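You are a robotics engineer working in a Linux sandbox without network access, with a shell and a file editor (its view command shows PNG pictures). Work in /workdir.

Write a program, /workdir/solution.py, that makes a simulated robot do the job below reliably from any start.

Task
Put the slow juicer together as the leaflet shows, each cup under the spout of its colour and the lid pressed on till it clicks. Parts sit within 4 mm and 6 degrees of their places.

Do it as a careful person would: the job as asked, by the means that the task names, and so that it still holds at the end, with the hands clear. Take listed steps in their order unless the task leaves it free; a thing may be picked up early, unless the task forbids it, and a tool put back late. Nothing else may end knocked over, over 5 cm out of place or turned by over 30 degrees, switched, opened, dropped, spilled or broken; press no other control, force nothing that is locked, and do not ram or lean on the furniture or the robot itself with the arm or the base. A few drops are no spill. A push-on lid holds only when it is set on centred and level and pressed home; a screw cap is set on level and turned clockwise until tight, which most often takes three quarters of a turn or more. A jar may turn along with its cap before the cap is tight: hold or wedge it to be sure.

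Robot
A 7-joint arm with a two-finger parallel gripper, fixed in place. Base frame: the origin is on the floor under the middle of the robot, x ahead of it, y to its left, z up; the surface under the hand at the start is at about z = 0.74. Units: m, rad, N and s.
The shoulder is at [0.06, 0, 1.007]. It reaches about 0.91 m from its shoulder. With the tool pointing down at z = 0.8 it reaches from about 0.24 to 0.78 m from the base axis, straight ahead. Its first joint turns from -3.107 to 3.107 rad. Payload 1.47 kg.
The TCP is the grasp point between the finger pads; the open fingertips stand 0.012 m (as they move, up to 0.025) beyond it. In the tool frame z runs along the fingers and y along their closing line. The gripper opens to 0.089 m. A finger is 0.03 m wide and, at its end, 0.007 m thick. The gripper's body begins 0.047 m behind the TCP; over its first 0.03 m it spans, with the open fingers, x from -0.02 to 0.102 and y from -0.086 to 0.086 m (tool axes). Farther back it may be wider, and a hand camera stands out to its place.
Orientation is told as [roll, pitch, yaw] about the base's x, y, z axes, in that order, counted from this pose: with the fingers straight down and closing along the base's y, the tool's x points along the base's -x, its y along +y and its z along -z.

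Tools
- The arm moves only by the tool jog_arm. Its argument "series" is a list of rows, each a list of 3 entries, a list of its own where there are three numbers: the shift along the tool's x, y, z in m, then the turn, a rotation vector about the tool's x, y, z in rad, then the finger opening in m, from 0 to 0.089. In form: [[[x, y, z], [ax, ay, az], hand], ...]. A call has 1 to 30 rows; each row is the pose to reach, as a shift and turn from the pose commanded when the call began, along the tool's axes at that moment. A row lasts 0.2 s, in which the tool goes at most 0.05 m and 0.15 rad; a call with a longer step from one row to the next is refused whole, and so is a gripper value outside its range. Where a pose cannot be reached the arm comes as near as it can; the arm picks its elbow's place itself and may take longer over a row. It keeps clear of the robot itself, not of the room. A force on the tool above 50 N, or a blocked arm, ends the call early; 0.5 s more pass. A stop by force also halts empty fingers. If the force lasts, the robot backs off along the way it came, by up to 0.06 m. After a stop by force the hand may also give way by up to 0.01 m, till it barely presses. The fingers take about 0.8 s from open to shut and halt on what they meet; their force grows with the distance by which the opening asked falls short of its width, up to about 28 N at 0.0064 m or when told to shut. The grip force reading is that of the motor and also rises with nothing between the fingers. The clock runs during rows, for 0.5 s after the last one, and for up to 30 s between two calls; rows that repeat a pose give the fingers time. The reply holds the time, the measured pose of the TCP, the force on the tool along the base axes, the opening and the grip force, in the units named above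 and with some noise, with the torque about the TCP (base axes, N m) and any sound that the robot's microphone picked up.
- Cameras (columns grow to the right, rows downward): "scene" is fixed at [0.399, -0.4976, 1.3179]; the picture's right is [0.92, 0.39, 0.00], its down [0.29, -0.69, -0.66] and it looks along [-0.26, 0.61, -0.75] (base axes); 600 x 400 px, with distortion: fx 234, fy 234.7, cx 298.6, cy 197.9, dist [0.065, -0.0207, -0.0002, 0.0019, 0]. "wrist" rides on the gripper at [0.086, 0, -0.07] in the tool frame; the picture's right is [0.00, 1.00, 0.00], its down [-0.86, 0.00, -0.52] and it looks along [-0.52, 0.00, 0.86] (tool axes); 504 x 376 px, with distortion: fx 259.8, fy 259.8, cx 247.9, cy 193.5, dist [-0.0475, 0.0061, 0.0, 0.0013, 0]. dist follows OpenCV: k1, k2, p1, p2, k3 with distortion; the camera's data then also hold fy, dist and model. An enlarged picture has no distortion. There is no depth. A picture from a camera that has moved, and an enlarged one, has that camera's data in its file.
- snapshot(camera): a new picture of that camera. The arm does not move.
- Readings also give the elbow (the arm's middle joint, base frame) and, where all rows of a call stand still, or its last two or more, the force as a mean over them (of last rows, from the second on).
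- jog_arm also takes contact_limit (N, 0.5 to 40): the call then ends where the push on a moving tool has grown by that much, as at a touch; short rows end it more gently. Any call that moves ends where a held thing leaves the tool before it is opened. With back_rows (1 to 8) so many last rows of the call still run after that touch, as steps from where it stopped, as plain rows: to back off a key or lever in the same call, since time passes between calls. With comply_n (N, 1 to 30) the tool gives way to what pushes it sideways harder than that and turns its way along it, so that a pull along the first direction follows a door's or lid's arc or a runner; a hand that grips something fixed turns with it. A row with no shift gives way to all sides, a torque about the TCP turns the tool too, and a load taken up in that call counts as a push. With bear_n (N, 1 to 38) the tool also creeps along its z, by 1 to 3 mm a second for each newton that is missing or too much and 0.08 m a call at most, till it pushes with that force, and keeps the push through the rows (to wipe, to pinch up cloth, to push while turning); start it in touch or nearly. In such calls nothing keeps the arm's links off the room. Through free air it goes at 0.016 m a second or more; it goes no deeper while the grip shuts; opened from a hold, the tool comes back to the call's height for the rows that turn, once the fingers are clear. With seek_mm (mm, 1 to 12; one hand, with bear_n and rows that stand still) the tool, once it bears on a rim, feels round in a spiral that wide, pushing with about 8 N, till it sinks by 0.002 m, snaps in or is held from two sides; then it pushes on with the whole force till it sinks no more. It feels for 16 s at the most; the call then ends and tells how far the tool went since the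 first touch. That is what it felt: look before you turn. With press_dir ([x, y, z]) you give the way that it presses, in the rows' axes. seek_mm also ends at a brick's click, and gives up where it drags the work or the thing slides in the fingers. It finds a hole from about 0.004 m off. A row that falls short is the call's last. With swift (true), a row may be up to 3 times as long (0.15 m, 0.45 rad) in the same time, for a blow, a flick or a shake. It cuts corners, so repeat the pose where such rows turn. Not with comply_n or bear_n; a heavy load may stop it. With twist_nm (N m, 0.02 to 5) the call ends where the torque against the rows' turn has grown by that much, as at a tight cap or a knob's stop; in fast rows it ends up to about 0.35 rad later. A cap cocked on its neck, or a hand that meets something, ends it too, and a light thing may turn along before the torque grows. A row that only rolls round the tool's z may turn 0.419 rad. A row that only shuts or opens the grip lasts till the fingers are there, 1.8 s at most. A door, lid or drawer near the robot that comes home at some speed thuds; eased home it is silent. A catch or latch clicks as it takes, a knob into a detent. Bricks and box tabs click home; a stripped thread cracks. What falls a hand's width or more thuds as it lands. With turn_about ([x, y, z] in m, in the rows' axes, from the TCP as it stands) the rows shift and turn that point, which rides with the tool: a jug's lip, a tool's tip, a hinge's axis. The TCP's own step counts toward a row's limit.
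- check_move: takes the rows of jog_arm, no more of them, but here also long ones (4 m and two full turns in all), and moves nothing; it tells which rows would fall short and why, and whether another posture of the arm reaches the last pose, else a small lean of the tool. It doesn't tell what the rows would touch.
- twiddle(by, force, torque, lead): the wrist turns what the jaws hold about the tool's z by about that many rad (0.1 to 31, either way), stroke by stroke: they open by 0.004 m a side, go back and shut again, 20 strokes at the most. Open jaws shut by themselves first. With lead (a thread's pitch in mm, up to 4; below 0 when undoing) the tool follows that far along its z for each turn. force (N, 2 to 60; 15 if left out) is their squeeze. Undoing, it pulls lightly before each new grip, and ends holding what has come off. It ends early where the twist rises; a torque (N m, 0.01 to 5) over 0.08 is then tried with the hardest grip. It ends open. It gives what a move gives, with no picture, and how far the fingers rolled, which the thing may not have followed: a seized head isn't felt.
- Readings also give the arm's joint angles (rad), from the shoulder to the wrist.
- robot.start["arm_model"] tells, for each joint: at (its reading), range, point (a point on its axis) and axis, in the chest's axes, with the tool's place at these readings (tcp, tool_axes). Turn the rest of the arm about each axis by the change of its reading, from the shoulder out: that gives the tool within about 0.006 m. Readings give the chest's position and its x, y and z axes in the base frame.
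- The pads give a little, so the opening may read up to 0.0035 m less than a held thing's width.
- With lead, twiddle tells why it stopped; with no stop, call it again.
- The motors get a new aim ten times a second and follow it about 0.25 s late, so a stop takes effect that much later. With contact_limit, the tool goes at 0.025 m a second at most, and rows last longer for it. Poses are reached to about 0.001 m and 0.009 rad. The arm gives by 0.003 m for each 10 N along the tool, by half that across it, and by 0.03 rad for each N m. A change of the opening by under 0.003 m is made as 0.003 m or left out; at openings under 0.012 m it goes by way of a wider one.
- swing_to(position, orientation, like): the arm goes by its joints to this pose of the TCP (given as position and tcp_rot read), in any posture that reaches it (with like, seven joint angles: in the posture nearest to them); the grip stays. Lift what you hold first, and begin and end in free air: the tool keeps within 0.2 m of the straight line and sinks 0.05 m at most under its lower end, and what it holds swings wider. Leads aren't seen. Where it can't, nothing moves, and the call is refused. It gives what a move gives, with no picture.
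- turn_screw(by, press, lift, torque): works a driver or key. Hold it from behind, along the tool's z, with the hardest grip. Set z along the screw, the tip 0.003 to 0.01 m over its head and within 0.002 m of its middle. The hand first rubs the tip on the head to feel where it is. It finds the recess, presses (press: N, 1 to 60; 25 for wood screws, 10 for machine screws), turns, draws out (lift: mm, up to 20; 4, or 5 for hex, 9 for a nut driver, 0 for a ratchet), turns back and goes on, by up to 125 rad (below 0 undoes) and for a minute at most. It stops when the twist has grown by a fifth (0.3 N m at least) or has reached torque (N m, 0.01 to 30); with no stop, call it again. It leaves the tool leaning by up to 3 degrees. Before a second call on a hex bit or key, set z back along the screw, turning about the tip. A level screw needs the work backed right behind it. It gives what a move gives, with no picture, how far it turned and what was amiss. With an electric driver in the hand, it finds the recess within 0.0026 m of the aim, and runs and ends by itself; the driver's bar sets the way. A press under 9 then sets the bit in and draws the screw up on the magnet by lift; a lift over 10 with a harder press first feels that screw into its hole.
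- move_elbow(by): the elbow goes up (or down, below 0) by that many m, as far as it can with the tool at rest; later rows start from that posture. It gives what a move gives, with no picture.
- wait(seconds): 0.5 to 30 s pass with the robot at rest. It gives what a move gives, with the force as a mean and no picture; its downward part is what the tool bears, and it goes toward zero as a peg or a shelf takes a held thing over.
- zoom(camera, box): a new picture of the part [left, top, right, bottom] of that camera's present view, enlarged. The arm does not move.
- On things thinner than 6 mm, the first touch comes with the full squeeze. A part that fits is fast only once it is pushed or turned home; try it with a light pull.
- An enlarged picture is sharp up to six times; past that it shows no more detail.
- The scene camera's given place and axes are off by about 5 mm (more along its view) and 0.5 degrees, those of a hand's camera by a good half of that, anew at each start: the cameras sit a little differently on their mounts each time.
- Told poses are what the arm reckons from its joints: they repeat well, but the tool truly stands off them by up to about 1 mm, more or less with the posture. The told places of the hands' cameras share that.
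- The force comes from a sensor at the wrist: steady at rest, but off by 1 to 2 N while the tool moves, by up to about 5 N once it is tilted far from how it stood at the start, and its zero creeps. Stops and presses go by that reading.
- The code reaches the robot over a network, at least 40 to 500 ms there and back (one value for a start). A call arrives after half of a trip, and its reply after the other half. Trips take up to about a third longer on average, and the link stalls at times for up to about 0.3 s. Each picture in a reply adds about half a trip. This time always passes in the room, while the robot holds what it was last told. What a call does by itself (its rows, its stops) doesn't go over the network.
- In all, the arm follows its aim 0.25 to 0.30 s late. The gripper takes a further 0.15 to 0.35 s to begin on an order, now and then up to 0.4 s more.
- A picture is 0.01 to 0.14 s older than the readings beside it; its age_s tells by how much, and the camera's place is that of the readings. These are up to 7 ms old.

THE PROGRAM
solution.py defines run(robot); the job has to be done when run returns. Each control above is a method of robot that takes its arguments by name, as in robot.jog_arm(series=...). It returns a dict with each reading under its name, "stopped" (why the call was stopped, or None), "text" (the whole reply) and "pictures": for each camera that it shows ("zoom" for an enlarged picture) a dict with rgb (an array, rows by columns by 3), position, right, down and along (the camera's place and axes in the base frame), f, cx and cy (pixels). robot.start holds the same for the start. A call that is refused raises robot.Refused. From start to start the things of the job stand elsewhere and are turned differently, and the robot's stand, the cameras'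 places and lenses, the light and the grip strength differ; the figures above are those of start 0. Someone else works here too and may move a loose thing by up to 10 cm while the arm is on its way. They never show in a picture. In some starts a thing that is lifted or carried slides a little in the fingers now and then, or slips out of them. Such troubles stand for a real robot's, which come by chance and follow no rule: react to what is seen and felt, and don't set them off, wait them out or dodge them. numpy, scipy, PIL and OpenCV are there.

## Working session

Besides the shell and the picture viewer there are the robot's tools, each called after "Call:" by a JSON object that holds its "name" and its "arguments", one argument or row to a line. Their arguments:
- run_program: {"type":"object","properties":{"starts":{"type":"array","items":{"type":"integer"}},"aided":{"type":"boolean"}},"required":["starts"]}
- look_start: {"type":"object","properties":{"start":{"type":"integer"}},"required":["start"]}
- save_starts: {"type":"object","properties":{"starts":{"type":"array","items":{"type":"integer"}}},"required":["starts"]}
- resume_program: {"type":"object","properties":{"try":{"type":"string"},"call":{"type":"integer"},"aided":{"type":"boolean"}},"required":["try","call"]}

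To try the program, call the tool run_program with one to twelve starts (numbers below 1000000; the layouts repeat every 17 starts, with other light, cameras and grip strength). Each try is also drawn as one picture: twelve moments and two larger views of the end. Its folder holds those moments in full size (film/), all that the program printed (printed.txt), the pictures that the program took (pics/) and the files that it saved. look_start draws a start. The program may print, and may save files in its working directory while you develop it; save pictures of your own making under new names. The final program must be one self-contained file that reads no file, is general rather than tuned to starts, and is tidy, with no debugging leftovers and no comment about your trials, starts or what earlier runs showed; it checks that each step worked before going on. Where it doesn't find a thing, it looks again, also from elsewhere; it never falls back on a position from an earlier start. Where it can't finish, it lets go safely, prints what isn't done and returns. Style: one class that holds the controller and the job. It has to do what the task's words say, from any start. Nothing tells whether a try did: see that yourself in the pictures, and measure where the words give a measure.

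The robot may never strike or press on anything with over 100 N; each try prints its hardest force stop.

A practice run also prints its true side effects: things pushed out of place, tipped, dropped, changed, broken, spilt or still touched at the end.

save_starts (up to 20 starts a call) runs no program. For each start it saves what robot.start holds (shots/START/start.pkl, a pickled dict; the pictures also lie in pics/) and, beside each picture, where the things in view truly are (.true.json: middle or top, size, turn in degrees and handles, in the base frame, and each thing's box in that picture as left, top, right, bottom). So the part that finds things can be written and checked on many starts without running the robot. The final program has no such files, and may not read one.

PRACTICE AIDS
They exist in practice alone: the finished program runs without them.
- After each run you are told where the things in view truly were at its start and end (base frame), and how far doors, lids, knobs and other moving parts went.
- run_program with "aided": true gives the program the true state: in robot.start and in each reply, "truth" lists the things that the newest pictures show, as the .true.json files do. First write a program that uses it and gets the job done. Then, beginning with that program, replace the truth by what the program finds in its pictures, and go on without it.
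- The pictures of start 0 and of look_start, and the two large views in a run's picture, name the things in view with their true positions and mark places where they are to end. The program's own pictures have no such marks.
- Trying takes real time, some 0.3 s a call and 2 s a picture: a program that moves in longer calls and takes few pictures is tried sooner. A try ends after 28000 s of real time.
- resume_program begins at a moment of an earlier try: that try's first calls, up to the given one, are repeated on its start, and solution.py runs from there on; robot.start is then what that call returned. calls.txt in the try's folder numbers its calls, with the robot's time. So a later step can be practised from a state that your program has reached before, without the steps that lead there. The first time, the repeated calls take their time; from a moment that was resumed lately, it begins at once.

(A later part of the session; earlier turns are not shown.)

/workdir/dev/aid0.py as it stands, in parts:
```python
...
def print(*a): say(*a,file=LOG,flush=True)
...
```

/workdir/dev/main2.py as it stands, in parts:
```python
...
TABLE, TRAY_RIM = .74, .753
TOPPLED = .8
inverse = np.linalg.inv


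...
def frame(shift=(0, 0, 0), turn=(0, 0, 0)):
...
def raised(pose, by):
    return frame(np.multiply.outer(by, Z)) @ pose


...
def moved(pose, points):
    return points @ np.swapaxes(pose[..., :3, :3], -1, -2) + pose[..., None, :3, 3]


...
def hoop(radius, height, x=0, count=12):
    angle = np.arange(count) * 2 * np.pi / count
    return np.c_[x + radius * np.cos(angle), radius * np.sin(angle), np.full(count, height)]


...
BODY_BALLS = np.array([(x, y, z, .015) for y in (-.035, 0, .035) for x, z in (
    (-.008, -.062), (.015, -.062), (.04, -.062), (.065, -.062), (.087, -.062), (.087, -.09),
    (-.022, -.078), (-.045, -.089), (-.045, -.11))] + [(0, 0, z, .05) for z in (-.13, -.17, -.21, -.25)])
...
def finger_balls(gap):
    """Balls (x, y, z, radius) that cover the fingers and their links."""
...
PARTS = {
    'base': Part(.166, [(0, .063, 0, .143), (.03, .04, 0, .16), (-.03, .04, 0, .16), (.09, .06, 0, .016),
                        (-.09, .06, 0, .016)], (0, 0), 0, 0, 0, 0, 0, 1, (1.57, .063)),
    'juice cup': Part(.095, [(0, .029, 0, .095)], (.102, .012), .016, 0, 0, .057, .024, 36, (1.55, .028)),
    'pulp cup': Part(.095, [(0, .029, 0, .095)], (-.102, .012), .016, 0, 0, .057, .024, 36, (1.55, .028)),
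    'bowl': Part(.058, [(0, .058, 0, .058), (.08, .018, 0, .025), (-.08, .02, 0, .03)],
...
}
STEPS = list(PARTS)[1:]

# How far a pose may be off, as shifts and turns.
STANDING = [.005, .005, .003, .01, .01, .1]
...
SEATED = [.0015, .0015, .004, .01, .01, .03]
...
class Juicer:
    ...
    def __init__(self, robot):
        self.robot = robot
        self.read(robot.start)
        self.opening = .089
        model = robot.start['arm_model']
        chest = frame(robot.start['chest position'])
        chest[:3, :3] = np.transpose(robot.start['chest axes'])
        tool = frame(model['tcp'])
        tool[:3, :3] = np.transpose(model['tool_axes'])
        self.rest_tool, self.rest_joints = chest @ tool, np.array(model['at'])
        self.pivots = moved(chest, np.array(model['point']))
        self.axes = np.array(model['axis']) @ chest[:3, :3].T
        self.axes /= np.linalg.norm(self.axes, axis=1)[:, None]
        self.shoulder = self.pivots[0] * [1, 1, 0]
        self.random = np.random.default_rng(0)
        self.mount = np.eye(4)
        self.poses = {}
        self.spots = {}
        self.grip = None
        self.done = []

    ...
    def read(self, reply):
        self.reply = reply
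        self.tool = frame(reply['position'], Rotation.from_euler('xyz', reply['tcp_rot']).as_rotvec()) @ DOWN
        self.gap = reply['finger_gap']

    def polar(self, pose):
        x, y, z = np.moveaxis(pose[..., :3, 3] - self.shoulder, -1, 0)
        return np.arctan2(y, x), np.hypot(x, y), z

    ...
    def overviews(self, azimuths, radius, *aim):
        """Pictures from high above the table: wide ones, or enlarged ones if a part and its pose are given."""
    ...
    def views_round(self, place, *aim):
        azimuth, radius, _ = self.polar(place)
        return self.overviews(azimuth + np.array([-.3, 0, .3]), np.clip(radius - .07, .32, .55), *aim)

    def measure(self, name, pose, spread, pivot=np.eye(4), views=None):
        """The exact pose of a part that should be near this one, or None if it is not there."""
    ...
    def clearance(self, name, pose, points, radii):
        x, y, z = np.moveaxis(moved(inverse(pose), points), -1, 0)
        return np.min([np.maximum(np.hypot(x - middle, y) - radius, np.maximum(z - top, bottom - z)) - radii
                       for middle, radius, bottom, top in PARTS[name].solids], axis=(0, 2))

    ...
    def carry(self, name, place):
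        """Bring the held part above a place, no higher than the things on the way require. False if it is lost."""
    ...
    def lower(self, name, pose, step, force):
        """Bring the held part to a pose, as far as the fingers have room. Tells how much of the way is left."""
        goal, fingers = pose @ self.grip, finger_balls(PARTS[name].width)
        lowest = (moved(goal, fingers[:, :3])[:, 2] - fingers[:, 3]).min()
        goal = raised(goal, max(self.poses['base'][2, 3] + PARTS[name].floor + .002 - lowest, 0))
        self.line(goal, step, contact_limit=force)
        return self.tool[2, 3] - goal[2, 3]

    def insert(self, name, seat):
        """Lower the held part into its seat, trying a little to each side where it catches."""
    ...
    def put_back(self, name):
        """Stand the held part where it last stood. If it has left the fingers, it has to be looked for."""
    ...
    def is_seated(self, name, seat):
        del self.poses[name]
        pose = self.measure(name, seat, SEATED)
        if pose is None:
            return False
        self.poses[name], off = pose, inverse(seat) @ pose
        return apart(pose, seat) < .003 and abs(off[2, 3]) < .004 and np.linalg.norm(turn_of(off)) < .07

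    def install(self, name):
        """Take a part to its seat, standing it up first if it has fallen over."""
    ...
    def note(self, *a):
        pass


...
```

```bash
cd /workdir && cat -n dev/main2.py | sed -n 400,800p
```

```text
   400	        return True
   401	
   402	    def line(self, goal, step=.03, **options):
   403	        shift, turn = (goal - self.tool)[:3, 3], turn_of(inverse(self.tool) @ goal)
   404	        count = int(max(np.linalg.norm(shift) / step, np.linalg.norm(turn) / .1)) + 1
   405	        share = np.minimum(np.arange(1, count + 2) / count, 1)[:, None]
   406	        return self.follow(frame(share * shift) @ self.tool @ frame(turn=share * turn), **options)
   407	
   408	    def rise(self, by, step=.03):
   409	        return self.line(self.within_reach(raised(self.tool, by)), step)
   410	
   411	    def arc(self, goal, step=.015):
   412	        """A smooth path round the robot to the goal, turning the wrist the way that its range allows."""
   413	        ends = np.array([self.tool, goal])
   414	        azimuth, radius, height = self.polar(ends)
   415	        change = goal[:3, :3] @ self.tool[:3, :3].T
   416	        twist = np.arctan2(change[1, 0] - change[0, 1], change[0, 0] + change[1, 1])
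   417	        unwound = np.diff(azimuth - self.solve(ends)[0][:, 6])[0]
   418	        twist = unwound + wrap(twist - unwound)
   419	        lean = turn_of(inverse(turned(Z, twist) @ self.tool) @ goal)
   420	        length = np.linalg.norm([np.diff(azimuth) * radius.max(), np.diff(radius), np.diff(height)])
   421	        count = int(max(length / step, np.hypot(twist, np.linalg.norm(lean)) / .075)) + 2
   422	        share = (1 - np.cos(np.pi * np.arange(1, count + 1) / count)) / 2
   423	        azimuth, radius, height = (start + share * (end - start) for start, end in (azimuth, radius, height))
   424	        path = turned(Z, share * twist) @ self.tool @ frame(turn=np.outer(share, lean))
   425	        for _ in range(12):
   426	            path[:, :3, 3] = self.shoulder + np.c_[radius * np.cos(azimuth), radius * np.sin(azimuth), height]
   427	            if self.solve(path[:-1])[1].all():
   428	                break
   429	            radius = radius - .01 * np.sin(np.pi * share)
   430	        return path
   431	
   432	    def set_opening(self, opening):
   433	        self.opening = opening
   434	        self.follow([self.tool] * 2)
   435	
   436	    def travel(self, goal):
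   437	        """Take the empty hand over everything to the goal."""
   438	        height = .11 + max([TABLE + PARTS['base'].height]
   439	                           + [pose[2, 3] + PARTS[name].height for name, pose in self.poses.items()])
   440	        if self.tool[2, 3] < height - .01:
   441	            self.rise(height - self.tool[2, 3])
   442	        over = self.within_reach(raised(goal, max(height - goal[2, 3], 0)))
   443	        angles = Rotation.from_matrix((over @ DOWN)[:3, :3]).as_euler('xyz')
   444	        try:
   445	            self.read(self.robot.swing_to(position=over[:3, 3].tolist(), orientation=angles.tolist(),
   446	                                          like=self.solve(over[None])[0][0].tolist()))
   447	        except self.robot.Refused:
   448	            self.follow(self.arc(over, .025))
   449	        self.line(self.within_reach(goal))
   450	
   451	    # Seeing
   452	
   453	    def look(self, box):
   454	        return digest(self.robot.zoom(camera='wrist', box=list(box))['pictures']['zoom'], self.gap)
   455	
   456	    def look_at(self, name, pose):
   457	        part = PARTS[name]
   458	        x, y, z = (inverse(self.tool @ CAMERA) @ pose @ [0, 0, .55 * part.height, 1])[:3]
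   459	        radius = max(abs(solid[0]) + solid[1] for solid in part.solids) + .04
   460	        size = np.array([504, 376])
   461	        half = size * min(260 / 376 * radius / z, .5)
   462	        middle = np.clip([248 + 260 * x / z, 193 + 260 * y / z], half, size - half)
   463	        return self.look(np.r_[middle - half, middle + half].tolist())
   464	
   465	    def overviews(self, azimuths, radius, *aim):
   466	        """Pictures from high above the table: wide ones, or enlarged ones if a part and its pose are given."""
   467	        views = []
   468	        for azimuth in azimuths:
   469	            place = self.shoulder + [radius * np.cos(azimuth), radius * np.sin(azimuth), TABLE + .51]
   470	            self.travel(self.stance(place, tilt=.45))
   471	            views.append(self.look_at(*aim) if aim else self.look([85, 0, 419, 250]))
   472	        return views
   473	
   474	    def views_round(self, place, *aim):
   475	        azimuth, radius, _ = self.polar(place)
   476	        return self.overviews(azimuth + np.array([-.3, 0, .3]), np.clip(radius - .07, .32, .55), *aim)
   477	
   478	    def measure(self, name, pose, spread, pivot=np.eye(4), views=None):
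   479	        """The exact pose of a part that should be near this one, or None if it is not there."""
   480	        views = views or [self.look_at(name, pose)]
   481	        steps = self.random.normal(size=(400, 6)) * np.linspace(0, 1.4, 400)[:, None]
   482	        rough = edge_match(name, views, varied(pose, self.mount, steps * spread, pivot)[0], self.mount, 3, 3)
   483	        poses, _, steps = fit(name, views, pose, self.mount, spread, np.vstack([steps[0], best(steps, rough, 9)]), pivot)
   484	        matches = edge_match(name, views, poses, self.mount)
   485	        k = np.argmax(matches - .005 * (steps ** 2).sum(1))
   486	        self.note('measure', name, matches[k], pose, poses[k], colour_match(name, views, poses, self.mount)[k])
   487	        return poses[k] if matches[k] > .45 else None
   488	
   489	    def scan(self, name, views, attitudes, height, spacing):
   490	        """Likely poses of a part that rests on the table or a tray in these attitudes, its middle at this height."""
   491	        part, found = PARTS[name], []
   492	        for view in views:
   493	            camera, pixels = view.camera @ self.mount, np.mgrid[0:504:spacing, 0:376:spacing].reshape(2, -1).T
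   494	            rays = np.c_[(pixels - view.centre) / view.focal, np.ones(len(pixels))] @ camera[:3, :3].T
   495	            middles = frame(camera[:3, 3] + rays * (TABLE + .003 + height - camera[2, 3]) / rays[:, 2:])
   496	            for other, pose in self.poses.items():
   497	                middles = middles[apart(middles, pose) > PARTS[other].solids[0][1] + part.solids[0][1] - .02]
   498	            poses = (middles[:, None] @ attitudes @ inverse(middle_of(name))).reshape(-1, 4, 4)
   499	            if part.folds > 1:
   500	                poses = best(poses, colour_match(name, [view], poses, self.mount), 8000)
   501	            found.append(best(poses, edge_match(name, [view], poses, self.mount, spacing / 2, 4), 30 + 7 * part.folds))
   502	        return np.vstack(found)
   503	
   504	    def standing(self, name, views):
   505	        return self.scan(name, views, np.eye(4), PARTS[name].height / 2, 5)
   506	
   507	    def lying(self, name, views):
   508	        tilt, height = PARTS[name].lying
   509	        return self.scan(name, views, turned(Z, np.radians(range(0, 360, 15))) @ turned(Y, tilt), height, 8)
   510	
   511	    def lodged(self, name, views):
   512	        """Likely poses of a part that is caught askew on or in its seat."""
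   513	        shifts, turns = self.random.normal(size=(2, 20000, 3)) * self.random.uniform(size=(20000, 1))
   514	        changes = np.c_[shifts[:, :2] * .02, abs(shifts[:, 2]) * .06, turns * [.4, .4, 0]]
   515	        poses = varied(self.seat(name), self.mount, changes, middle_of(name))[0]
   516	        return best(poses, likeness(name, views, poses, self.mount, 3, 4), 100)
   517	
   518	    def guess(self, name, views, kinds, spread, least):
   519	        """The poses of these kinds that the pictures bear out at least so well, the best first."""
   520	        turns = turned(Z, np.radians(range(0, 360 // PARTS[name].folds, 10)))
   521	        poses = (np.vstack([kind(name, views) for kind in kinds])[:, None] @ turns).reshape(-1, 4, 4)
   522	        poses = scattered(name, poses, likeness(name, views, poses, self.mount, 2.5, 4), 12)[:40 * len(kinds)]
   523	        poses = fit(name, views, poses, self.mount, spread, np.zeros((len(poses), 6)), middle_of(name))[0]
   524	        matches = likeness(name, views, poses, self.mount)
   525	        self.note('search', name, matches.max(), poses[matches.argmax()], poses[matches.argmax()])
   526	        return scattered(name, poses[matches > least], matches[matches > least], 1)
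   527	
   528	    def confirm(self, name, pose):
   529	        """Test a guess, either end up, against enlarged pictures, and note the part's pose if it is there."""
   530	        views, middle = self.views_round(pose, name, pose), middle_of(name)
   531	        starts = pose @ middle @ turned(X, [0, np.pi]) @ inverse(middle)
   532	        poses = [self.measure(name, start, FALLEN, middle, views) for start in starts]
   533	        poses = np.array([pose for pose in poses if pose is not None])
   534	        if len(poses):
   535	            matches = likeness(name, views, poses, self.mount)
   536	            if matches.max() > .35:
   537	                self.poses[name] = poses[matches.argmax()]
   538	        return name in self.poses
   539	
   540	    def find(self, name):
   541	        """Look for a part round the hand, then all over the table."""
   542	        kinds = [self.standing] if name == 'base' else [self.standing, self.lying, self.lodged]
   543	        places = [frame(self.shoulder, azimuth * Z) @ frame(radius * X)
   544	                  for radius in (.47, .6) for azimuth in np.radians([30, -20, 80])]
   545	        for place in [self.tool, *places]:
   546	            if any(self.confirm(name, pose) for pose in self.guess(name, self.views_round(place), kinds, FALLEN, .25)[:4]):
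   547	                return
   548	        raise RuntimeError(f'the {name} was not found')
   549	
   550	    def calibrate(self):
   551	        """Measure the base from four sides, and with it how the camera sits on the hand."""
   552	        views = []
   553	        top = self.poses['base'][:3, 3] + .14 * Z
   554	        for roll, tilt in ((-2.2, 0), (-.7, .4), (.8, -.1), (2.3, .25)):
   555	            self.travel(self.stance(top, roll, tilt) @ frame([.01, 0, -.16]))
   556	            views.append(self.look_at('base', self.poses['base']))
   557	        level = levelled(self.poses['base'])
   558	        poses, mounts, _ = fit('base', views, level @ turned(Z, [0, np.pi]), self.mount,
   559	                               [.005, .005, .003, 0, 0, .05] + MOUNT, np.zeros((2, 12)), widest=7)
   560	        k = np.argmax(colour_match('base', views, poses, mounts))
   561	        self.poses['base'], self.mount = poses[k], mounts[k]
   562	        match = edge_match('base', views, poses[k:k + 1], self.mount)[0]
   563	        self.note('calibrate', 'base', match, level, poses[k])
   564	        return match > .8
   565	
   566	    def survey(self):
   567	        views = self.overviews(np.radians([-25, 10, 45, 80]), .455)
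   568	        for name in SHAPES:
   569	            for pose in self.guess(name, views, [self.standing], STANDING, .45)[:1]:
   570	                self.poses[name] = pose
   571	            if name == 'base' and not (self.poses and self.calibrate()):
   572	                self.poses.clear()
   573	                self.find(name)
   574	                if not self.calibrate():
   575	                    raise RuntimeError('the base could not be measured')
   576	        for name in [name for name in SHAPES if name not in self.poses]:
   577	            self.find(name)
   578	
   579	    # Planning grips
   580	
   581	    def seat(self, name):
   582	        x, z = PARTS[name].seat
   583	        return self.poses['base'] @ frame([x, 0, z])
   584	
   585	    def release_gap(self, name):
   586	        return PARTS[name].width + .022
   587	
   588	    def clearance(self, name, pose, points, radii):
   589	        x, y, z = np.moveaxis(moved(inverse(pose), points), -1, 0)
   590	        return np.min([np.maximum(np.hypot(x - middle, y) - radius, np.maximum(z - top, bottom - z)) - radii
   591	                       for middle, radius, bottom, top in PARTS[name].solids], axis=(0, 2))
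   592	
   593	    def strain(self, name, tools, poses):
   594	        """A cost for each tool pose at a part: for little room, a leaning hand, a wound-up wrist or a stretched arm."""
   595	        joints, reached, pivots = self.solve(tools)
   596	        fingers = finger_balls(self.release_gap(name))
   597	        forearm = np.linspace(pivots[:, 3], pivots[:, 5], 6, axis=1)
   598	        body = np.hstack([moved(tools, BODY_BALLS[:, :3]), forearm]), np.r_[BODY_BALLS[:, 3], [.055] * 6]
   599	        hand = np.hstack([moved(tools, fingers[:, :3]), body[0]]), np.r_[fingers[:, 3], body[1]]
   600	        room = np.min([self.clearance(other, pose, *(body if other == name else hand)) for other, pose in poses.items()]
   601	                      + [(hand[0][..., 2] - hand[1]).min(1) - TABLE], axis=0)
   602	        wound = abs(joints[:, 6]) + (.6 if name == 'auger' else 0)
   603	        stretched = np.maximum(.95 - joints[:, 3], 0)
   604	        return (6 * np.maximum(1 - room / .015, 0) ** 2 + 50 * (room < .002) + (tilt_of(tools @ DOWN) / .42) ** 2
   605	                + (wound / 2.2) ** 6 + (stretched / .3) ** 2 + 1000 * (~reached | (room < -.008)))
   606	
   607	    def place_strain(self, name, place, grips):
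   608	        poses = {other: pose for other, pose in self.poses.items() if other != name and apart(pose, place) > .02}
   609	        rise = PARTS[name].entry + .025 - PARTS[name].seat[1]
   610	        return np.maximum(*(self.strain(name, raised(place @ grips, by), poses) for by in (0, rise)))
   611	
   612	    def plan_grip(self, name, place, folds):
   613	        """The grip that suits both the part as it is and a place, where it may be set in so many turns."""
   614	        part, pose = PARTS[name], self.poses[name]
   615	        tilts = [-20, -10, 0, 5, 10, 15, 20, 30, 45] if tilt_of(pose) < TOPPLED else range(-70, 90, 10)
   616	        side, ease, tilt, yaw = (axis.ravel() for axis in np.meshgrid(
   617	            np.unique([-part.wall, part.wall]), [0, .007], np.radians(tilts), np.radians(range(0, 360, 10)), indexing='ij'))
   618	        inset = min(part.depth / 2, .015)
   619	        grips = (turned(Z, yaw) @ frame(np.outer(side, Y) + np.outer(part.height - part.depth + inset + ease, Z))
   620	                 @ DOWN @ turned(Y, tilt) @ frame((inset - fingertip(part.width)) * Z))
   621	        placing = self.place_strain(name, place, grips).reshape(-1, folds, 36 // folds)
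   622	        cost = np.broadcast_to(placing.min(1, keepdims=True), placing.shape).ravel() + 3 * (ease > 0)
   623	        cost = cost + np.maximum(*(self.strain(name, pose @ frame(back * Z) @ grips, self.poses)
   624	                                   for back in (0, part.depth + .015)))
   625	        k = cost.argmin(); self.note('plan', name, side[k], np.degrees(tilt[k]).round(), cost[k].round(1), ease[k])
   626	        if cost.min() > 1000:
   627	            raise RuntimeError(f'the {name} is out of reach')
   628	        return grips[cost.argmin()]
   629	
   630	    def easiest(self, name, place, folds):
   631	        """The turn of a place in which the held part is best set there."""
   632	        turns = turned(Z, np.arange(folds) * 2 * np.pi / folds)
   633	        return place @ turns[np.argmin(self.place_strain(name, place, turns @ self.grip))]
   634	
   635	    def headroom(self, name, tools):
   636	        """For each tool pose, the least height at which the hand and the held part clear everything."""
   637	        hull = np.vstack([hoop(radius, end, middle) for middle, radius, *ends in PARTS[name].solids for end in ends])
   638	        balls = np.vstack([np.c_[moved(inverse(self.grip), hull), np.zeros(len(hull))], finger_balls(self.gap), BODY_BALLS])
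   639	        points = moved(tools, balls[:, :3])
   640	        ground = np.full(points.shape[:2], TRAY_RIM)
   641	        for other in self.poses.keys() - {name}:
   642	            x, y, _ = np.moveaxis(moved(inverse(self.poses[other]), points), -1, 0)
   643	            for middle, radius, _, top in PARTS[other].solids:
   644	                near = np.hypot(x - middle, y) < radius + balls[:, 3] + .03
   645	                ground = np.maximum(ground, near * (self.poses[other][2, 3] + top))
   646	        return tools[:, 2, 3] + (ground + .028 + balls[:, 3] - points[..., 2]).max(1)
   647	
   648	    # Handling parts
   649	
   650	    def still_there(self, name, leeway):
   651	        """Measure a loose part anew, and forget it if it is gone. False if it has moved by more than the leeway."""
   652	        known = self.poses.pop(name)
   653	        upright = tilt_of(known) < .06
   654	        pose = self.measure(name, levelled(known) if upright else known, STANDING if upright else FALLEN, middle_of(name))
   655	        if pose is None:
   656	            return False
   657	        self.poses[name] = pose
   658	        return apart(pose, known) < leeway
   659	
   660	    def holding(self, name):
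   661	        return self.grip is not None and self.opening + .0015 < self.gap < PARTS[name].width + .0035
   662	
   663	    def pick(self, name, grip):
   664	        part = PARTS[name]
   665	        approach = frame((part.depth + .015) * Z) @ grip
   666	        self.opening = self.release_gap(name)
   667	        start = self.poses[name] @ approach
   668	        self.travel(raised(start, self.poses[name][2, 3] + .175 - start[2, 3]))
   669	        if not self.still_there(name, .015):
   670	            return False
   671	        start, goal = self.poses[name] @ approach, self.poses[name] @ grip
   672	        free = self.line(start, .01, contact_limit=8) and self.line(goal, .003, contact_limit=5)
   673	        if self.still_there(name, .004) and free:
   674	            self.set_opening(0 if part.wall else part.width - .004)
   675	            self.grip = inverse(self.poses[name]) @ self.tool
   676	            if self.holding(name):
   677	                return True
   678	            self.grip = None
   679	            self.set_opening(self.release_gap(name))
   680	        self.line(raised(start, max(self.tool[2, 3] - start[2, 3], 0)), .01)
   681	        return False
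   682	
   683	    def check_grip(self, name):
   684	        """Measure how the part sits in the fingers now. False if it is lost or cannot be made out."""
   685	        pivot = frame(self.grip[:3, 3]) @ turned(Z, np.arctan2(-self.grip[0, 1], self.grip[1, 1]))
   686	        self.poses[name] = self.tool @ inverse(self.grip)
   687	        for doubt in (1, 3):
   688	            pose = self.measure(name, self.poses[name], doubt * np.array(HELD), pivot) if self.holding(name) else None
   689	            if pose is not None:
   690	                self.poses[name], self.grip = pose, inverse(pose) @ self.tool
   691	                return True
   692	        return False
   693	
   694	    def carry(self, name, place):
   695	        """Bring the held part above a place, no higher than the things on the way require. False if it is lost."""
   696	        path = self.arc(place @ self.grip)
   697	        levels = np.maximum.accumulate(np.maximum(self.headroom(name, path), self.tool[2, 3]))
   698	        for k in (np.argmax(np.arange(len(path)) * (levels[-1] - levels)), -1):
   699	            goal = self.within_reach(raised(path[k], levels[k] - path[k, 2, 3]))
   700	            if not (self.rise(levels[k] - self.tool[2, 3], .015) and self.follow(self.arc(goal)) and self.holding(name)):
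   701	                return False
   702	            self.check_grip(name)
   703	        return True
   704	
   705	    def lower(self, name, pose, step, force):
   706	        """Bring the held part to a pose, as far as the fingers have room. Tells how much of the way is left."""
   707	        goal, fingers = pose @ self.grip, finger_balls(PARTS[name].width)
   708	        lowest = (moved(goal, fingers[:, :3])[:, 2] - fingers[:, 3]).min()
   709	        goal = raised(goal, max(self.poses['base'][2, 3] + PARTS[name].floor + .002 - lowest, 0))
   710	        self.line(goal, step, contact_limit=force)
   711	        return self.tool[2, 3] - goal[2, 3]
   712	
   713	    def insert(self, name, seat):
   714	        """Lower the held part into its seat, trying a little to each side where it catches."""
   715	        entry = raised(seat, PARTS[name].entry + .006 - PARTS[name].seat[1])
   716	        nudges = frame(np.vstack([0 * Z, hoop(.0012, 0, count=4), hoop(.0025, 0, count=6)]))
   717	        for nudge, allowed in zip(nudges, np.linspace(.004, .009, len(nudges))):
   718	            self.lower(name, raised(entry, .012), .005, 5)
   719	            if not self.check_grip(name):
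   720	                return False
   721	            for _ in range(3):
   722	                self.line(nudge @ entry @ self.grip, .005)
   723	                if apart(self.tool @ inverse(self.grip), nudge @ entry) < .0005:
   724	                    break
   725	            left, before = self.lower(name, nudge @ seat, .002, 4), self.grip
   726	            if not self.check_grip(name):
   727	                return False
   728	            left -= (self.grip - before)[2, 3]
   729	            self.note('left', name, round(left * 1e3, 1))
   730	            if self.mesh_auger(seat) if name == 'auger' else left < allowed:
   731	                return True
   732	        return False
   733	
   734	    def mesh_auger(self, seat):
   735	        """Turn the auger till it drops onto the hex shaft, then set it in the middle of its play."""
   736	        way = 1 if self.reply['joint angles'][6] > 0 else -1
   737	        home = (seat @ self.grip)[2, 3]
   738	
   739	        def spun(angles):
   740	            return seat @ turned(Z, way * angles) @ inverse(seat) @ self.tool
   741	        for _ in range(8):
   742	            if self.tool[2, 3] < home + .005:
   743	                self.line(raised(self.tool, home + .002 - self.tool[2, 3]), .002, contact_limit=4)
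   744	                self.follow(spun(.015 * np.arange(1, 29)), twist_nm=.05)
   745	                self.follow(spun(-.02 * np.arange(1, 10)))
   746	                return True
   747	            self.follow(spun(.03 * np.arange(1, 8)), bear_n=4, twist_nm=.1, press_dir=(-self.tool[2, :3]).tolist())
   748	        return False
   749	
   750	    def let_go(self, name):
   751	        self.poses[name], self.grip = self.tool @ inverse(self.grip), None
   752	        self.set_opening(self.release_gap(name))
   753	        self.rise(PARTS[name].depth + .012, .01)
   754	        self.rise(max(.04, TABLE + .21 - self.tool[2, 3]))
   755	
   756	    def put_back(self, name):
   757	        """Stand the held part where it last stood. If it has left the fingers, it has to be looked for."""
   758	        if self.holding(name):
   759	            spot = self.easiest(name, self.spots[name], 36)
   760	            self.carry(name, spot)
   761	            if self.holding(name):
   762	                self.line(raised(spot, -.006) @ self.grip, .004, contact_limit=3)
   763	        lost = not self.holding(name)
   764	        self.let_go(name)
   765	        if lost:
   766	            del self.poses[name]
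   767	
   768	    def is_seated(self, name, seat):
   769	        del self.poses[name]
   770	        pose = self.measure(name, seat, SEATED)
   771	        if pose is None:
   772	            return False
   773	        self.poses[name], off = pose, inverse(seat) @ pose
   774	        return apart(pose, seat) < .003 and abs(off[2, 3]) < .004 and np.linalg.norm(turn_of(off)) < .07
   775	
   776	    def install(self, name):
   777	        """Take a part to its seat, standing it up first if it has fallen over."""
   778	        for _ in range(12):
   779	            if name not in self.poses:
   780	                self.find(name)
   781	            pose = self.poses[name]
   782	            if name not in self.spots or (tilt_of(pose) < .06 and pose[2, 3] < TRAY_RIM):
   783	                self.spots[name] = frame([*pose[:2, 3], TABLE])
   784	            toppled = tilt_of(pose) >= TOPPLED
   785	            place, folds = (self.spots[name], 36) if toppled else (self.seat(name), PARTS[name].folds)
   786	            if not self.pick(name, self.plan_grip(name, place, folds)):
   787	                continue
   788	            seat = self.easiest(name, place, folds)
   789	            if toppled or not (self.carry(name, seat) and self.insert(name, seat)):
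   790	                self.put_back(name)
   791	                continue
   792	            if name == 'auger':
   793	                seat = seat @ turned(Z, turn_of(inverse(seat) @ self.tool @ inverse(self.grip))[2])
   794	            self.let_go(name)
   795	            if self.is_seated(name, seat):
   796	                return
   797	        raise RuntimeError(f'the {name} would not go into its place')
   798	
   799	    def touch(self, pose):
   800	        """The tool's height when it bears lightly on what is at this pose."""
```

```bash
cd /workdir && cat dev/aid2.py dev/mk.sh dev/ev2.py; ls; ls dev
```

```text
import pickle, time, sys
LOG=open('log.txt','w')
def log(*a): print(*a,file=LOG,flush=True)
NAMES={'base':'juicer motor base','juice cup':'juice cup','pulp cup':'pulp cup','bowl':'juicing bowl','cage':'wiper cage','strainer':'strainer basket','auger':'auger','lid':'feed chute lid','pusher':'pusher'}
def plan_drops(robot):
    g=np.random.default_rng(int(robot.start['pictures']['wrist']['rgb'].sum()))
    return {n:[g.uniform(*DROP_RANGE)] for n in STEPS if g.uniform()<DROP_P.get(n,DROP_P[''])}
class Spy:
    def __init__(s,robot): s.r=robot; s.start=robot.start; s.Refused=robot.Refused; s.n=0; s.truth={}; s.now={}; s.job=None; s.part=None; s.drops=plan_drops(robot); s.g=np.random.default_rng(1+int(robot.start['pictures']['wrist']['rgb'].sum())); s.lay=[n for n in STEPS if s.g.uniform()<LAY.get(n,0)]
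    def __getattr__(s,k):
        def f(**kw):
            j=s.job; cut=None
            if k=='jog_arm' and j.grip is not None and s.drops.get(s.part):
                pts=np.array([[0,0,0]]+[x[0] for x in kw['series']]); dist=np.cumsum(np.linalg.norm(np.diff(pts,axis=0),axis=1))
                if dist[-1]>s.drops[s.part][0]:
                    cut=int(np.argmax(dist>s.drops[s.part][0])); s.drops[s.part].pop(0); rows=kw['series'][:cut+4]
                    kw={**kw,'series':[[a,b,c if i<cut else min(j.gap+.012,.089)] for i,(a,b,c) in enumerate(rows)]}
                else: s.drops[s.part][0]-=dist[-1]
            try:
                r=getattr(s.r,k)(**kw)
                if cut is not None:
                    s.n+=1; log('INJECT',s.part,f'#{s.n}',r['position'],r.get('heard'))
                    r=dict(s.r.jog_arm(series=[[[0,0,0],[0,0,0],j.opening]]*3)); r['stopped']='left'
            except s.Refused as e: s.n+=1; log('REFUSED',k,str(e)[:200]); raise
            s.n+=1
            if k=='zoom':
                s.now={x['name']:x for x in r.get('truth',[])}; s.truth={**s.truth,**s.now}
                fr=sys._getframe(1); st=[]; name=''
                while fr: st.append(fr.f_code.co_name); name=name or fr.f_locals.get('name',''); fr=fr.f_back
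                tag=next(x for x in st if x not in('look','look_at','measure','<listcomp>','views_round'))
                tag='confirm' if tag=='overviews' and 'look_at' in st else 'overview' if tag=='overviews' else tag
                pic=dict(r['pictures']['zoom']); pic['png']=cv2.imencode('.png',pic.pop('rgb')[:,:,::-1])[1]; j=s.job
                pickle.dump(dict(pic=pic,tool=j.tool,gap=j.gap,truth=s.now,alltruth=s.truth,poses=dict(j.poses),mount=j.mount,grip=j.grip),open(f'v{s.n:03d}_{name.replace(" ","-")}_{tag.replace("_","")}.pkl','wb'))
                s.tag=tag
            else:
                skip=('time','position','tcp_rot','wrist_force','wrist_torque','finger_gap','grip_force','joint angles','elbow','chest position','chest axes',"joints allow a turn about the tool's z of",'mean force')
                extra=[x[:110] for x in r['text'].split('\n') if x.split(':')[0] not in skip]
                log(f'  #{s.n}',k[:3],len(kw.get('series',[])),{a:b for a,b in kw.items() if a in('contact_limit','bear_n','twist_nm')} or '','t',r['time'],r['position'],r['tcp_rot'],'F',r['wrist_force'],'T',r['wrist_torque'],'g',r['finger_gap'],r['grip_force'],'q',np.round(r['joint angles'],2)[[2,3,6]].tolist(),extra or '')
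            return r
        return f
class Watched(Juicer):
    def install(s,name):
        if name in s.robot.lay: s.lay_down(name)
        s.robot.part=name; super().install(name)
    def lay_down(j,name):
        g=j.robot.g
        for _ in range(3):
            if name not in j.poses: j.find(name)
            ok=j.pick(name,j.plan_grip(name,j.poses[name],36))
            if ok: break
        j.rise(.13,.015)
        az,r,z=j.polar(j.tool)
        goal=frame(turned(Z,az)[:3,0]*(.08 if r<.55 else 0))@j.tool
        place=frame(goal[:3,3]); axis=turned(Z,az+g.uniform(-1.5,1.5)-np.pi/2)[:3,0]
        j.line(place@turned(axis,1.25)@inverse(place)@goal,.02); j.line(raised(j.tool,-.13),.004,contact_limit=3)
        j.spots[name]=frame([*j.poses[name][:2,3],TABLE]); j.let_go(name); del j.poses[name]; log('LAID',name)
    def note(s,*a):
        if a[0] in('measure','search','calibrate'):
            kind,name,q,p0,p=a[:5]; t=(s.robot.now if kind=='measure' else s.robot.truth).get(NAMES[name]); c=moved(p,PARTS[name].height/2*Z[None])[0]
            d=inverse(p0)@p
            log(kind if kind!='measure' else s.robot.tag,name,f'#{s.robot.n} q {q:.2f} d',((p-p0)[:3,3]*1e3).round(1),np.degrees(turn_of(d)).round(1),'at',c.round(4),*(('err',((c-t['centre'])*1e3).round(1),'ttilt',t['tilt'],'tyaw',t['yaw'],'yaw',round(np.degrees(np.arctan2(p[1,0],p[0,0])),1)) if t else ()),'tilt',np.degrees(tilt_of(p)).round(1),*[np.round(x,2) for x in a[5:]])
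        else: log(*a)
def run(robot):
    spy=Spy(robot); spy.job=Watched(spy); t=time.process_time()
    spy.job.work()
    for n,x in spy.truth.items(): log('END',n,x['centre'],x['yaw'],x['tilt'],x['foot_top_z'])
    log('CPU',time.process_time()-t,'DONE',spy.job.done)
#!/bin/bash
# mk.sh "DROP_P dict" "range" "LAY dict"
cd /workdir; ( cat dev/main2.py; echo "DROP_P=${1:-{'':0\}}"; echo "DROP_RANGE=${2:-(.05,.6)}"; echo "LAY=${3:-dict()}"; cat dev/aid2.py ) > solution.py; python -c "import solution as s; print(s.DROP_P, s.DROP_RANGE, s.LAY)"
import sys,re,glob,numpy as np
# event view: python dev/ev2.py 023 [maxlines]
mx=int(sys.argv[2]) if len(sys.argv)>2 else 40
for d in sorted(glob.glob(f'/workdir/runs/{sys.argv[1]}*'),key=lambda x:int(re.findall(r'start(\d+)',x)[0])):
    L=open(d+'/log.txt').read().split('\n'); out=[]; hot=None; n=0; fmax=(0,0); seen={}
    v=lambda s:np.array(s.strip('[]').split(),float)
    for l in L:
        if l.startswith('  #'):
            n=int(l.split()[0][1:]); f=np.linalg.norm(eval(re.search(r' F (\[.*?\])',l)[1])); tail=l.split(' q ')[-1].split(']',1)[-1]
            pressing=' g 0.0 ' in l or re.search(r' g 0\.000\d ',l)
            if 'left the' in tail: out.append(f'SLIP#{n} z{eval(re.search(r"t [0-9.]+ (\[.*?\])",l)[1])}'); hot=True
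            elif re.search('blocked|short|crack|above|not reach',tail): out.append(f'#{n}{tail[:90]}')
            elif f>8 and not pressing: out.append(f'F#{n}={f:.0f}')
            elif 'stopped' in tail and hot: out.append(f'stop#{n}')
            continue
        if l.startswith(('LAID','INJECT','REFUSED','ERR')): out.append(l[:70]); hot=True; continue
        if l.startswith('plan'):
            w=l.split(); nm=' '.join(w[1:-4]); 
            if nm in seen or hot: out.append(f'plan {nm} {float(w[-3]):.0f}/{float(w[-2]):.0f}'); hot=True
            seen[nm]=1; continue
        if l.startswith('left') and 'auger' not in l and float(l.split()[-1])>3: out.append(l)
        if l.startswith('sunk') and not .6<float(l.split()[-1])<1.7: out.append(l)
        m=re.search(r'^(\w+) ([a-z ]+) #(\d+) q ([\d.]+) d (\[.*?\]) (\[.*?\])(?:.*err (\[.*?\]) ttilt (\d+))?.* tilt ([\d.]+)',l)
        if m:
            q=float(m[4]); dd=v(m[5]); rr=v(m[6]); e=v(m[7]) if m[7] else None
            bad=int(m[3])>26 and (q<.6 or m[1]=='check_grip' and (np.abs(dd).max()>7 or np.abs(rr[:2]).max()>3) or (e is not None and (np.hypot(*e[:2])>2.5 or abs(e[2])>4)))
            if bad or (hot and (m[1]!='check_grip' or float(m[9])>3)): out.append(f'{m[1][:5]}#{m[3]}'+('' if hot else ' '+m[2])+f' q{q} e{"-" if e is None else round(np.linalg.norm(e))} t{float(m[9]):.0f}/{m[8]}')
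            if m[1]=='is_seated' and q>.6: hot=None
    print('==',d.split('/')[-1],n,open(d+'/printed.txt').read().strip()[:50],'|','; '.join(out[:mx]),'...' if len(out)>mx else '')
dev
log.txt
pics
runs
shots
solution.py
start0
a.png
aid0.py
aid1.py
aid2.py
b.png
ba.py
base.py
cal.pkl
cal0.npy
cal0.py
cal1.npy
cen.pkl
data.py
ev.py
ev2.py
fit_auger.pkl
fit_base.pkl
fit_bowl.pkl
fit_cage.pkl
fit_juice cup.pkl
fit_lid.pkl
fit_pusher.pkl
fit_strainer.pkl
geo.py
gr.py
hand.py
ly.py
lying.pkl
m2.py
m_scene0.png
m_scene1.png
m_wrist0.png
m_wrist1.png
main0.py
main1.py
main2.py
mk.sh
mont.py
mounts.pkl
mv.py
o0.txt
o1.txt
ov.py
res0.pkl
res1.pkl
rz.py
rz_auger.png
rz_base.png
rz_bowl.png
rz_cage.png
rz_juice-cup.png
rz_lid.png
rz_pusher.png
rz_strainer.png
rzm.py
short.sh
sm.py
sol_018.py
t1.py
t10.py
t11.py
t12.py
t13.py
t14.py
t15.py
t16.py
t17.py
t18.py
t2.py
t3.py
t4.py
t5.py
t6.py
t7.py
t8.py
t9.py
tplan.py
truths.txt
vis.py
vw.py
```

```bash
cd /workdir && cat -n dev/main2.py | sed -n 798,900p; cat dev/sm.py; cat dev/vw.py; ls runs | tail -30
```

```text
   798	
   799	    def touch(self, pose):
   800	        """The tool's height when it bears lightly on what is at this pose."""
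   801	        self.line(raised(pose, .005), .005)
   802	        self.line(raised(pose, -.006), .0006, contact_limit=3)
   803	        self.follow([raised(self.tool, -.002)] * 3)
   804	        return self.tool[2, 3]
   805	
   806	    def press_lid(self):
   807	        """Press on the chute's rim with shut fingers till the lid clicks and stays lower than it lay."""
   808	        top = raised(self.seat('lid'), PARTS['lid'].height)
   809	        rim = top[:3, 3] - .0235 * turned(Z, self.polar(top)[0])[:3, 0]
   810	        goal = self.within_reach(raised(self.stance(rim), .06))
   811	        goal[:3, 3] = rim - fingertip(0) * goal[:3, 2]
   812	        self.opening = 0
   813	        self.follow(self.arc(raised(goal, .025)))
   814	        resting = self.touch(goal)
   815	        for _ in range(3):
   816	            for _ in range(20):
   817	                force = np.array(self.reply['wrist_force'])
   818	                if force[2] > 42 or self.reply.get('heard'):
   819	                    break
   820	                self.follow([frame([*(force[:2] * .0002), -.002]) @ self.tool] * 3)
   821	            self.note('press', force, self.reply.get('heard'))
   822	            sunk = resting - self.touch(goal)
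   823	            self.note('sunk', round(sunk * 1e3, 1))
   824	            if sunk > .0005:
   825	                self.rise(.05, .01)
   826	                return
   827	        raise RuntimeError('the lid did not click')
   828	
   829	    def work(self):
   830	        try:
   831	            self.survey()
   832	            for name in STEPS:
   833	                self.install(name)
   834	                if name == 'lid':
   835	                    self.press_lid()
   836	                self.done.append(name)
   837	        except (RuntimeError, self.robot.Refused) as trouble:
   838	            print(f'Stopped: {trouble}. Not done:', ', '.join(name for name in STEPS if name not in self.done))
   839	        self.travel(self.stance(self.shoulder + [.35, 0, 1.2]))
   840	
   841	    def note(self, *a):
   842	        pass
   843	
   844	
   845	def run(robot):
   846	    Juicer(robot).work()
import sys,re,glob,numpy as np
# compact summary of runs: python dev/sm.py 018
for d in sorted(sum([glob.glob(f'/workdir/runs/{a}*') for a in sys.argv[1:]],[]),key=lambda x:(x.split('/')[-1][:3],int(re.findall(r'start(\d+)',x)[0]))):
    try: L=open(d+'/log.txt').read().split('\n')
    except Exception as e: print(d,'no log'); continue
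    out=[];plans={};n=0;worst=0
    for l in L:
        if l.startswith('  #'):
            n=int(l.split()[0][1:])
            F=re.search(r' F (\[.*?\])',l)
            if F:
                f=np.linalg.norm(eval(F.group(1)))
            if re.search(r'thud|left the|blocked|short|crack|not reach|above',l.split(' q ')[-1]) : out.append(f'#{n} '+l.split(' q ')[-1].split(']',1)[-1][:130])
            continue
        if l.startswith('plan'):
            nm=' '.join(l.split()[1:-4]); plans[nm]=plans.get(nm,0)+1; continue
        if l.startswith('REFUSED'): out.append(l[:100])
        if l.startswith('left'):
            v=float(l.split()[-1])
            if v>3 and 'auger' not in l: out.append(f'#{n} '+l)
        if l.startswith('sunk') and not .6<float(l.split()[-1])<1.6: out.append(l)
        m=re.search(r'^(\w+) ([a-z ]+) #(\d+) q ([\d.]+) d (\[.*?\]) (\[.*?\])(?:.*err (\[.*?\]))?',l)
        if m:
            v=lambda s:np.array(s.strip('[]').split(),float)
            q=float(m[4]); dd=v(m[5]); rr=v(m[6]); e=v(m[7]) if m[7] else None
            bad=q<.65 or (m[1]=='checkgrip' or m[1]=='check_grip') and (np.abs(dd).max()>2.5 or np.abs(rr[:2]).max()>2.5) or (e is not None and (np.hypot(*e[:2])>(2 if m[1]!='search' else 6) or abs(e[2])>(3 if m[1]!='search' else 6)))
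            if bad: out.append(f'#{m[3]} {m[1]} {m[2]} q{q} d{dd.tolist()} r{rr.tolist()} e{None if e is None else e.tolist()}')
        if l.startswith('CPU'): end=l
    pr=open(d+'/printed.txt').read().strip()[:300]
    print('==',d.split('/')[-1],'calls',n,'retries',{k:v for k,v in plans.items() if v>1},pr)
    for o in out[:14]: print('   ',o)
    if len(out)>14: print('    ...',len(out))
import sys,pickle,cv2,numpy as np,glob
cols=int(sys.argv[1]); sc=float(sys.argv[2]); ims=[]
for f in sys.argv[3:]:
    d=pickle.load(open(f,'rb')); im=cv2.imdecode(d['pic']['png'],1)
    im=cv2.resize(im,(int(504*sc),int(376*sc)),interpolation=cv2.INTER_AREA)
    cv2.putText(im,f.split('start')[-1][:-4],(3,12),cv2.FONT_HERSHEY_SIMPLEX,0.4,(0,255,255),1); ims.append(im)
while len(ims)%cols: ims.append(np.zeros_like(ims[0]))
cv2.imwrite('/workdir/dev/a.png',np.vstack([np.hstack(ims[i:i+cols]) for i in range(0,len(ims),cols)]))
016_start28
016_start29
016_start30
016_start31
016_start32
016_start34
016_start50
017_start35
017_start67
018_start102
018_start103
018_start104
018_start105
018_start106
018_start107
018_start108
018_start109
018_start110
019_start109
020_start103
021_start103
021_start109
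022_start111
022_start112
022_start113
022_start114
023_start115
023_start116
023_start117
023_start118
```

View /workdir/start0/pics/000_scene.png

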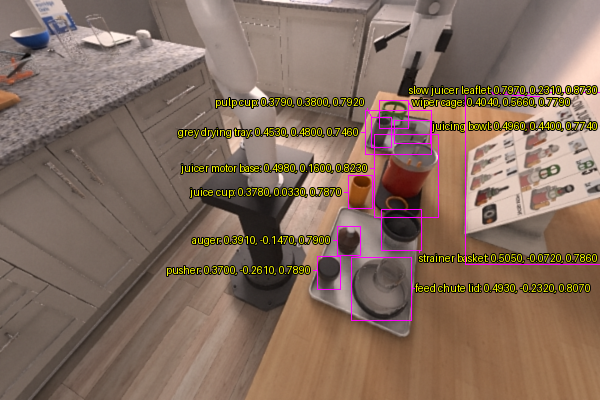

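```bash
cd /workdir && cp dev/main2.py dev/main3.py && python - <<'EOF'
p='dev/main3.py'; s=open(p).read()
def rep(a,b,n=1):
    global s
    assert s.count(a)==n,(a,s.count(a))
    s=s.replace(a,b)
rep("""TOPPLED = .8
""","""TOPPLED = .8
AZIMUTHS, RADII = (-1.15, 1.75), (.24, .9)
""")
rep("""STEPS = list(PARTS)[1:]
""","""STEPS = list(PARTS)[1:]
CUPS = STEPS[:2]
""")
rep("""        return self.overviews(azimuth + np.array([-.3, 0, .3]), np.clip(radius - .07, .32, .55), *aim)
""","""        azimuth = np.clip(azimuth, AZIMUTHS[0] + .3, AZIMUTHS[1] - .3)
        return self.overviews(azimuth + np.array([-.3, 0, .3]), np.clip(radius - .07, .32, .55), *aim)
""")
rep("""            for other, pose in self.poses.items():
                middles = middles[apart""","""            azimuth, radius, _ = self.polar(middles)
            middles = middles[(azimuth == azimuth.clip(*AZIMUTHS)) & (radius == radius.clip(*RADII))]
            for other, pose in self.poses.items():
                middles = middles[apart""")
rep("""            if matches.max() > .35:
""","""            self.note('likeness', name, matches.round(2))
            if matches.max() > .42:
""")
rep("""    def headroom(self, name, tools):
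        \"\"\"For each tool pose, the least height at which the hand and the held part clear everything.\"\"\"
        hull = np.vstack([hoop(radius, end, middle) for middle, radius, *ends in PARTS[name].solids for end in ends])
        balls = np.vstack([np.c_[moved(inverse(self.grip), hull), np.zeros(len(hull))], finger_balls(self.gap), BODY_BALLS])
        points""","""    def bulk(self, name):
        \"\"\"Balls in the tool's frame that outline the hand and the held part.\"\"\"
        hull = np.vstack([hoop(radius, end, middle) for middle, radius, *ends in PARTS[name].solids for end in ends])
        return np.vstack([np.c_[moved(inverse(self.grip), hull), np.zeros(len(hull))], finger_balls(self.gap), BODY_BALLS])

    def way_in(self, name, seat):
        \"\"\"The shift from a seat to where the part comes down: a cup slides in from the side, if there is room.\"\"\"
        aside, balls = frame(.35 * (seat - self.poses['base'])[:3, 3] * [1, 1, 0]), self.bulk(name)
        points = moved(raised(aside @ seat @ self.grip, np.arange(.02, .15, .02)), balls[:, :3])
        room = min(self.clearance(other, self.poses[other], points, balls[:, 3]).min() for other in self.poses.keys() - {name})
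        return aside if room > .005 else np.eye(4)

    def headroom(self, name, tools):
        \"\"\"For each tool pose, the least height at which the hand and the held part clear everything.\"\"\"
        balls = self.bulk(name)
        points""")
rep("""        \"\"\"Lower the held part into its seat, trying a little to each side where it catches.\"\"\"
""","""        \"\"\"Take the held part to its seat and lower it in, trying a little to each side where it catches.\"\"\"
        aside = self.way_in(name, seat)
        if not self.carry(name, aside @ seat):
            return False
""")
rep("""            self.lower(name, raised(entry, .012), .005, 5)
""","""            self.lower(name, aside @ raised(entry, .012), .005, 5)
""")
rep("""            if toppled or not (self.carry(name, seat) and self.insert(name, seat)):
""","""            if toppled or not self.insert(name, seat):
""")
rep("""    def is_seated(self, name, seat):
        del self.poses[name]
        pose = self.measure(name, seat, SEATED)
""","""    def is_seated(self, name, seat, views=None):
        del self.poses[name]
        pose = self.measure(name, seat, SEATED, views=views)
""")
rep("""                self.done.append(name)
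        except (RuntimeError, self.robot.Refused) as trouble:
            print(f'Stopped: {trouble}. Not done:', ', '.join(name for name in STEPS if name not in self.done))
""","""                self.done.add(name)
            for name in CUPS:
                seat = self.seat(name)
                if not self.is_seated(name, seat, self.views_round(seat, name, seat)):
                    self.done.remove(name)
                    self.install(name)
                    self.done.add(name)
        except (RuntimeError, self.robot.Refused) as trouble:
            print(f'Stopped: {trouble}. Not done:', ', '.join(step for step in STEPS if step not in self.done))
            if self.grip is not None:
                self.put_back(name)
""")
rep("self.done = []","self.done = set()")
rep("""        for k in (np.argmax(np.arange(len(path)) * (levels[-1] - levels)), -1):
""","""        self.note('levels', name, ((levels[[0, len(path) // 2, -1]] - self.tool[2, 3]) * 1e3).round())
        for k in (np.argmax(np.arange(len(path)) * (levels[-1] - levels)), -1):
""")
open(p,'w').write(s)
EOF
sed -i 's/main2/main3/' dev/mk.sh && dev/mk.sh
```

```text
{'': 0} (0.05, 0.6) {}
```

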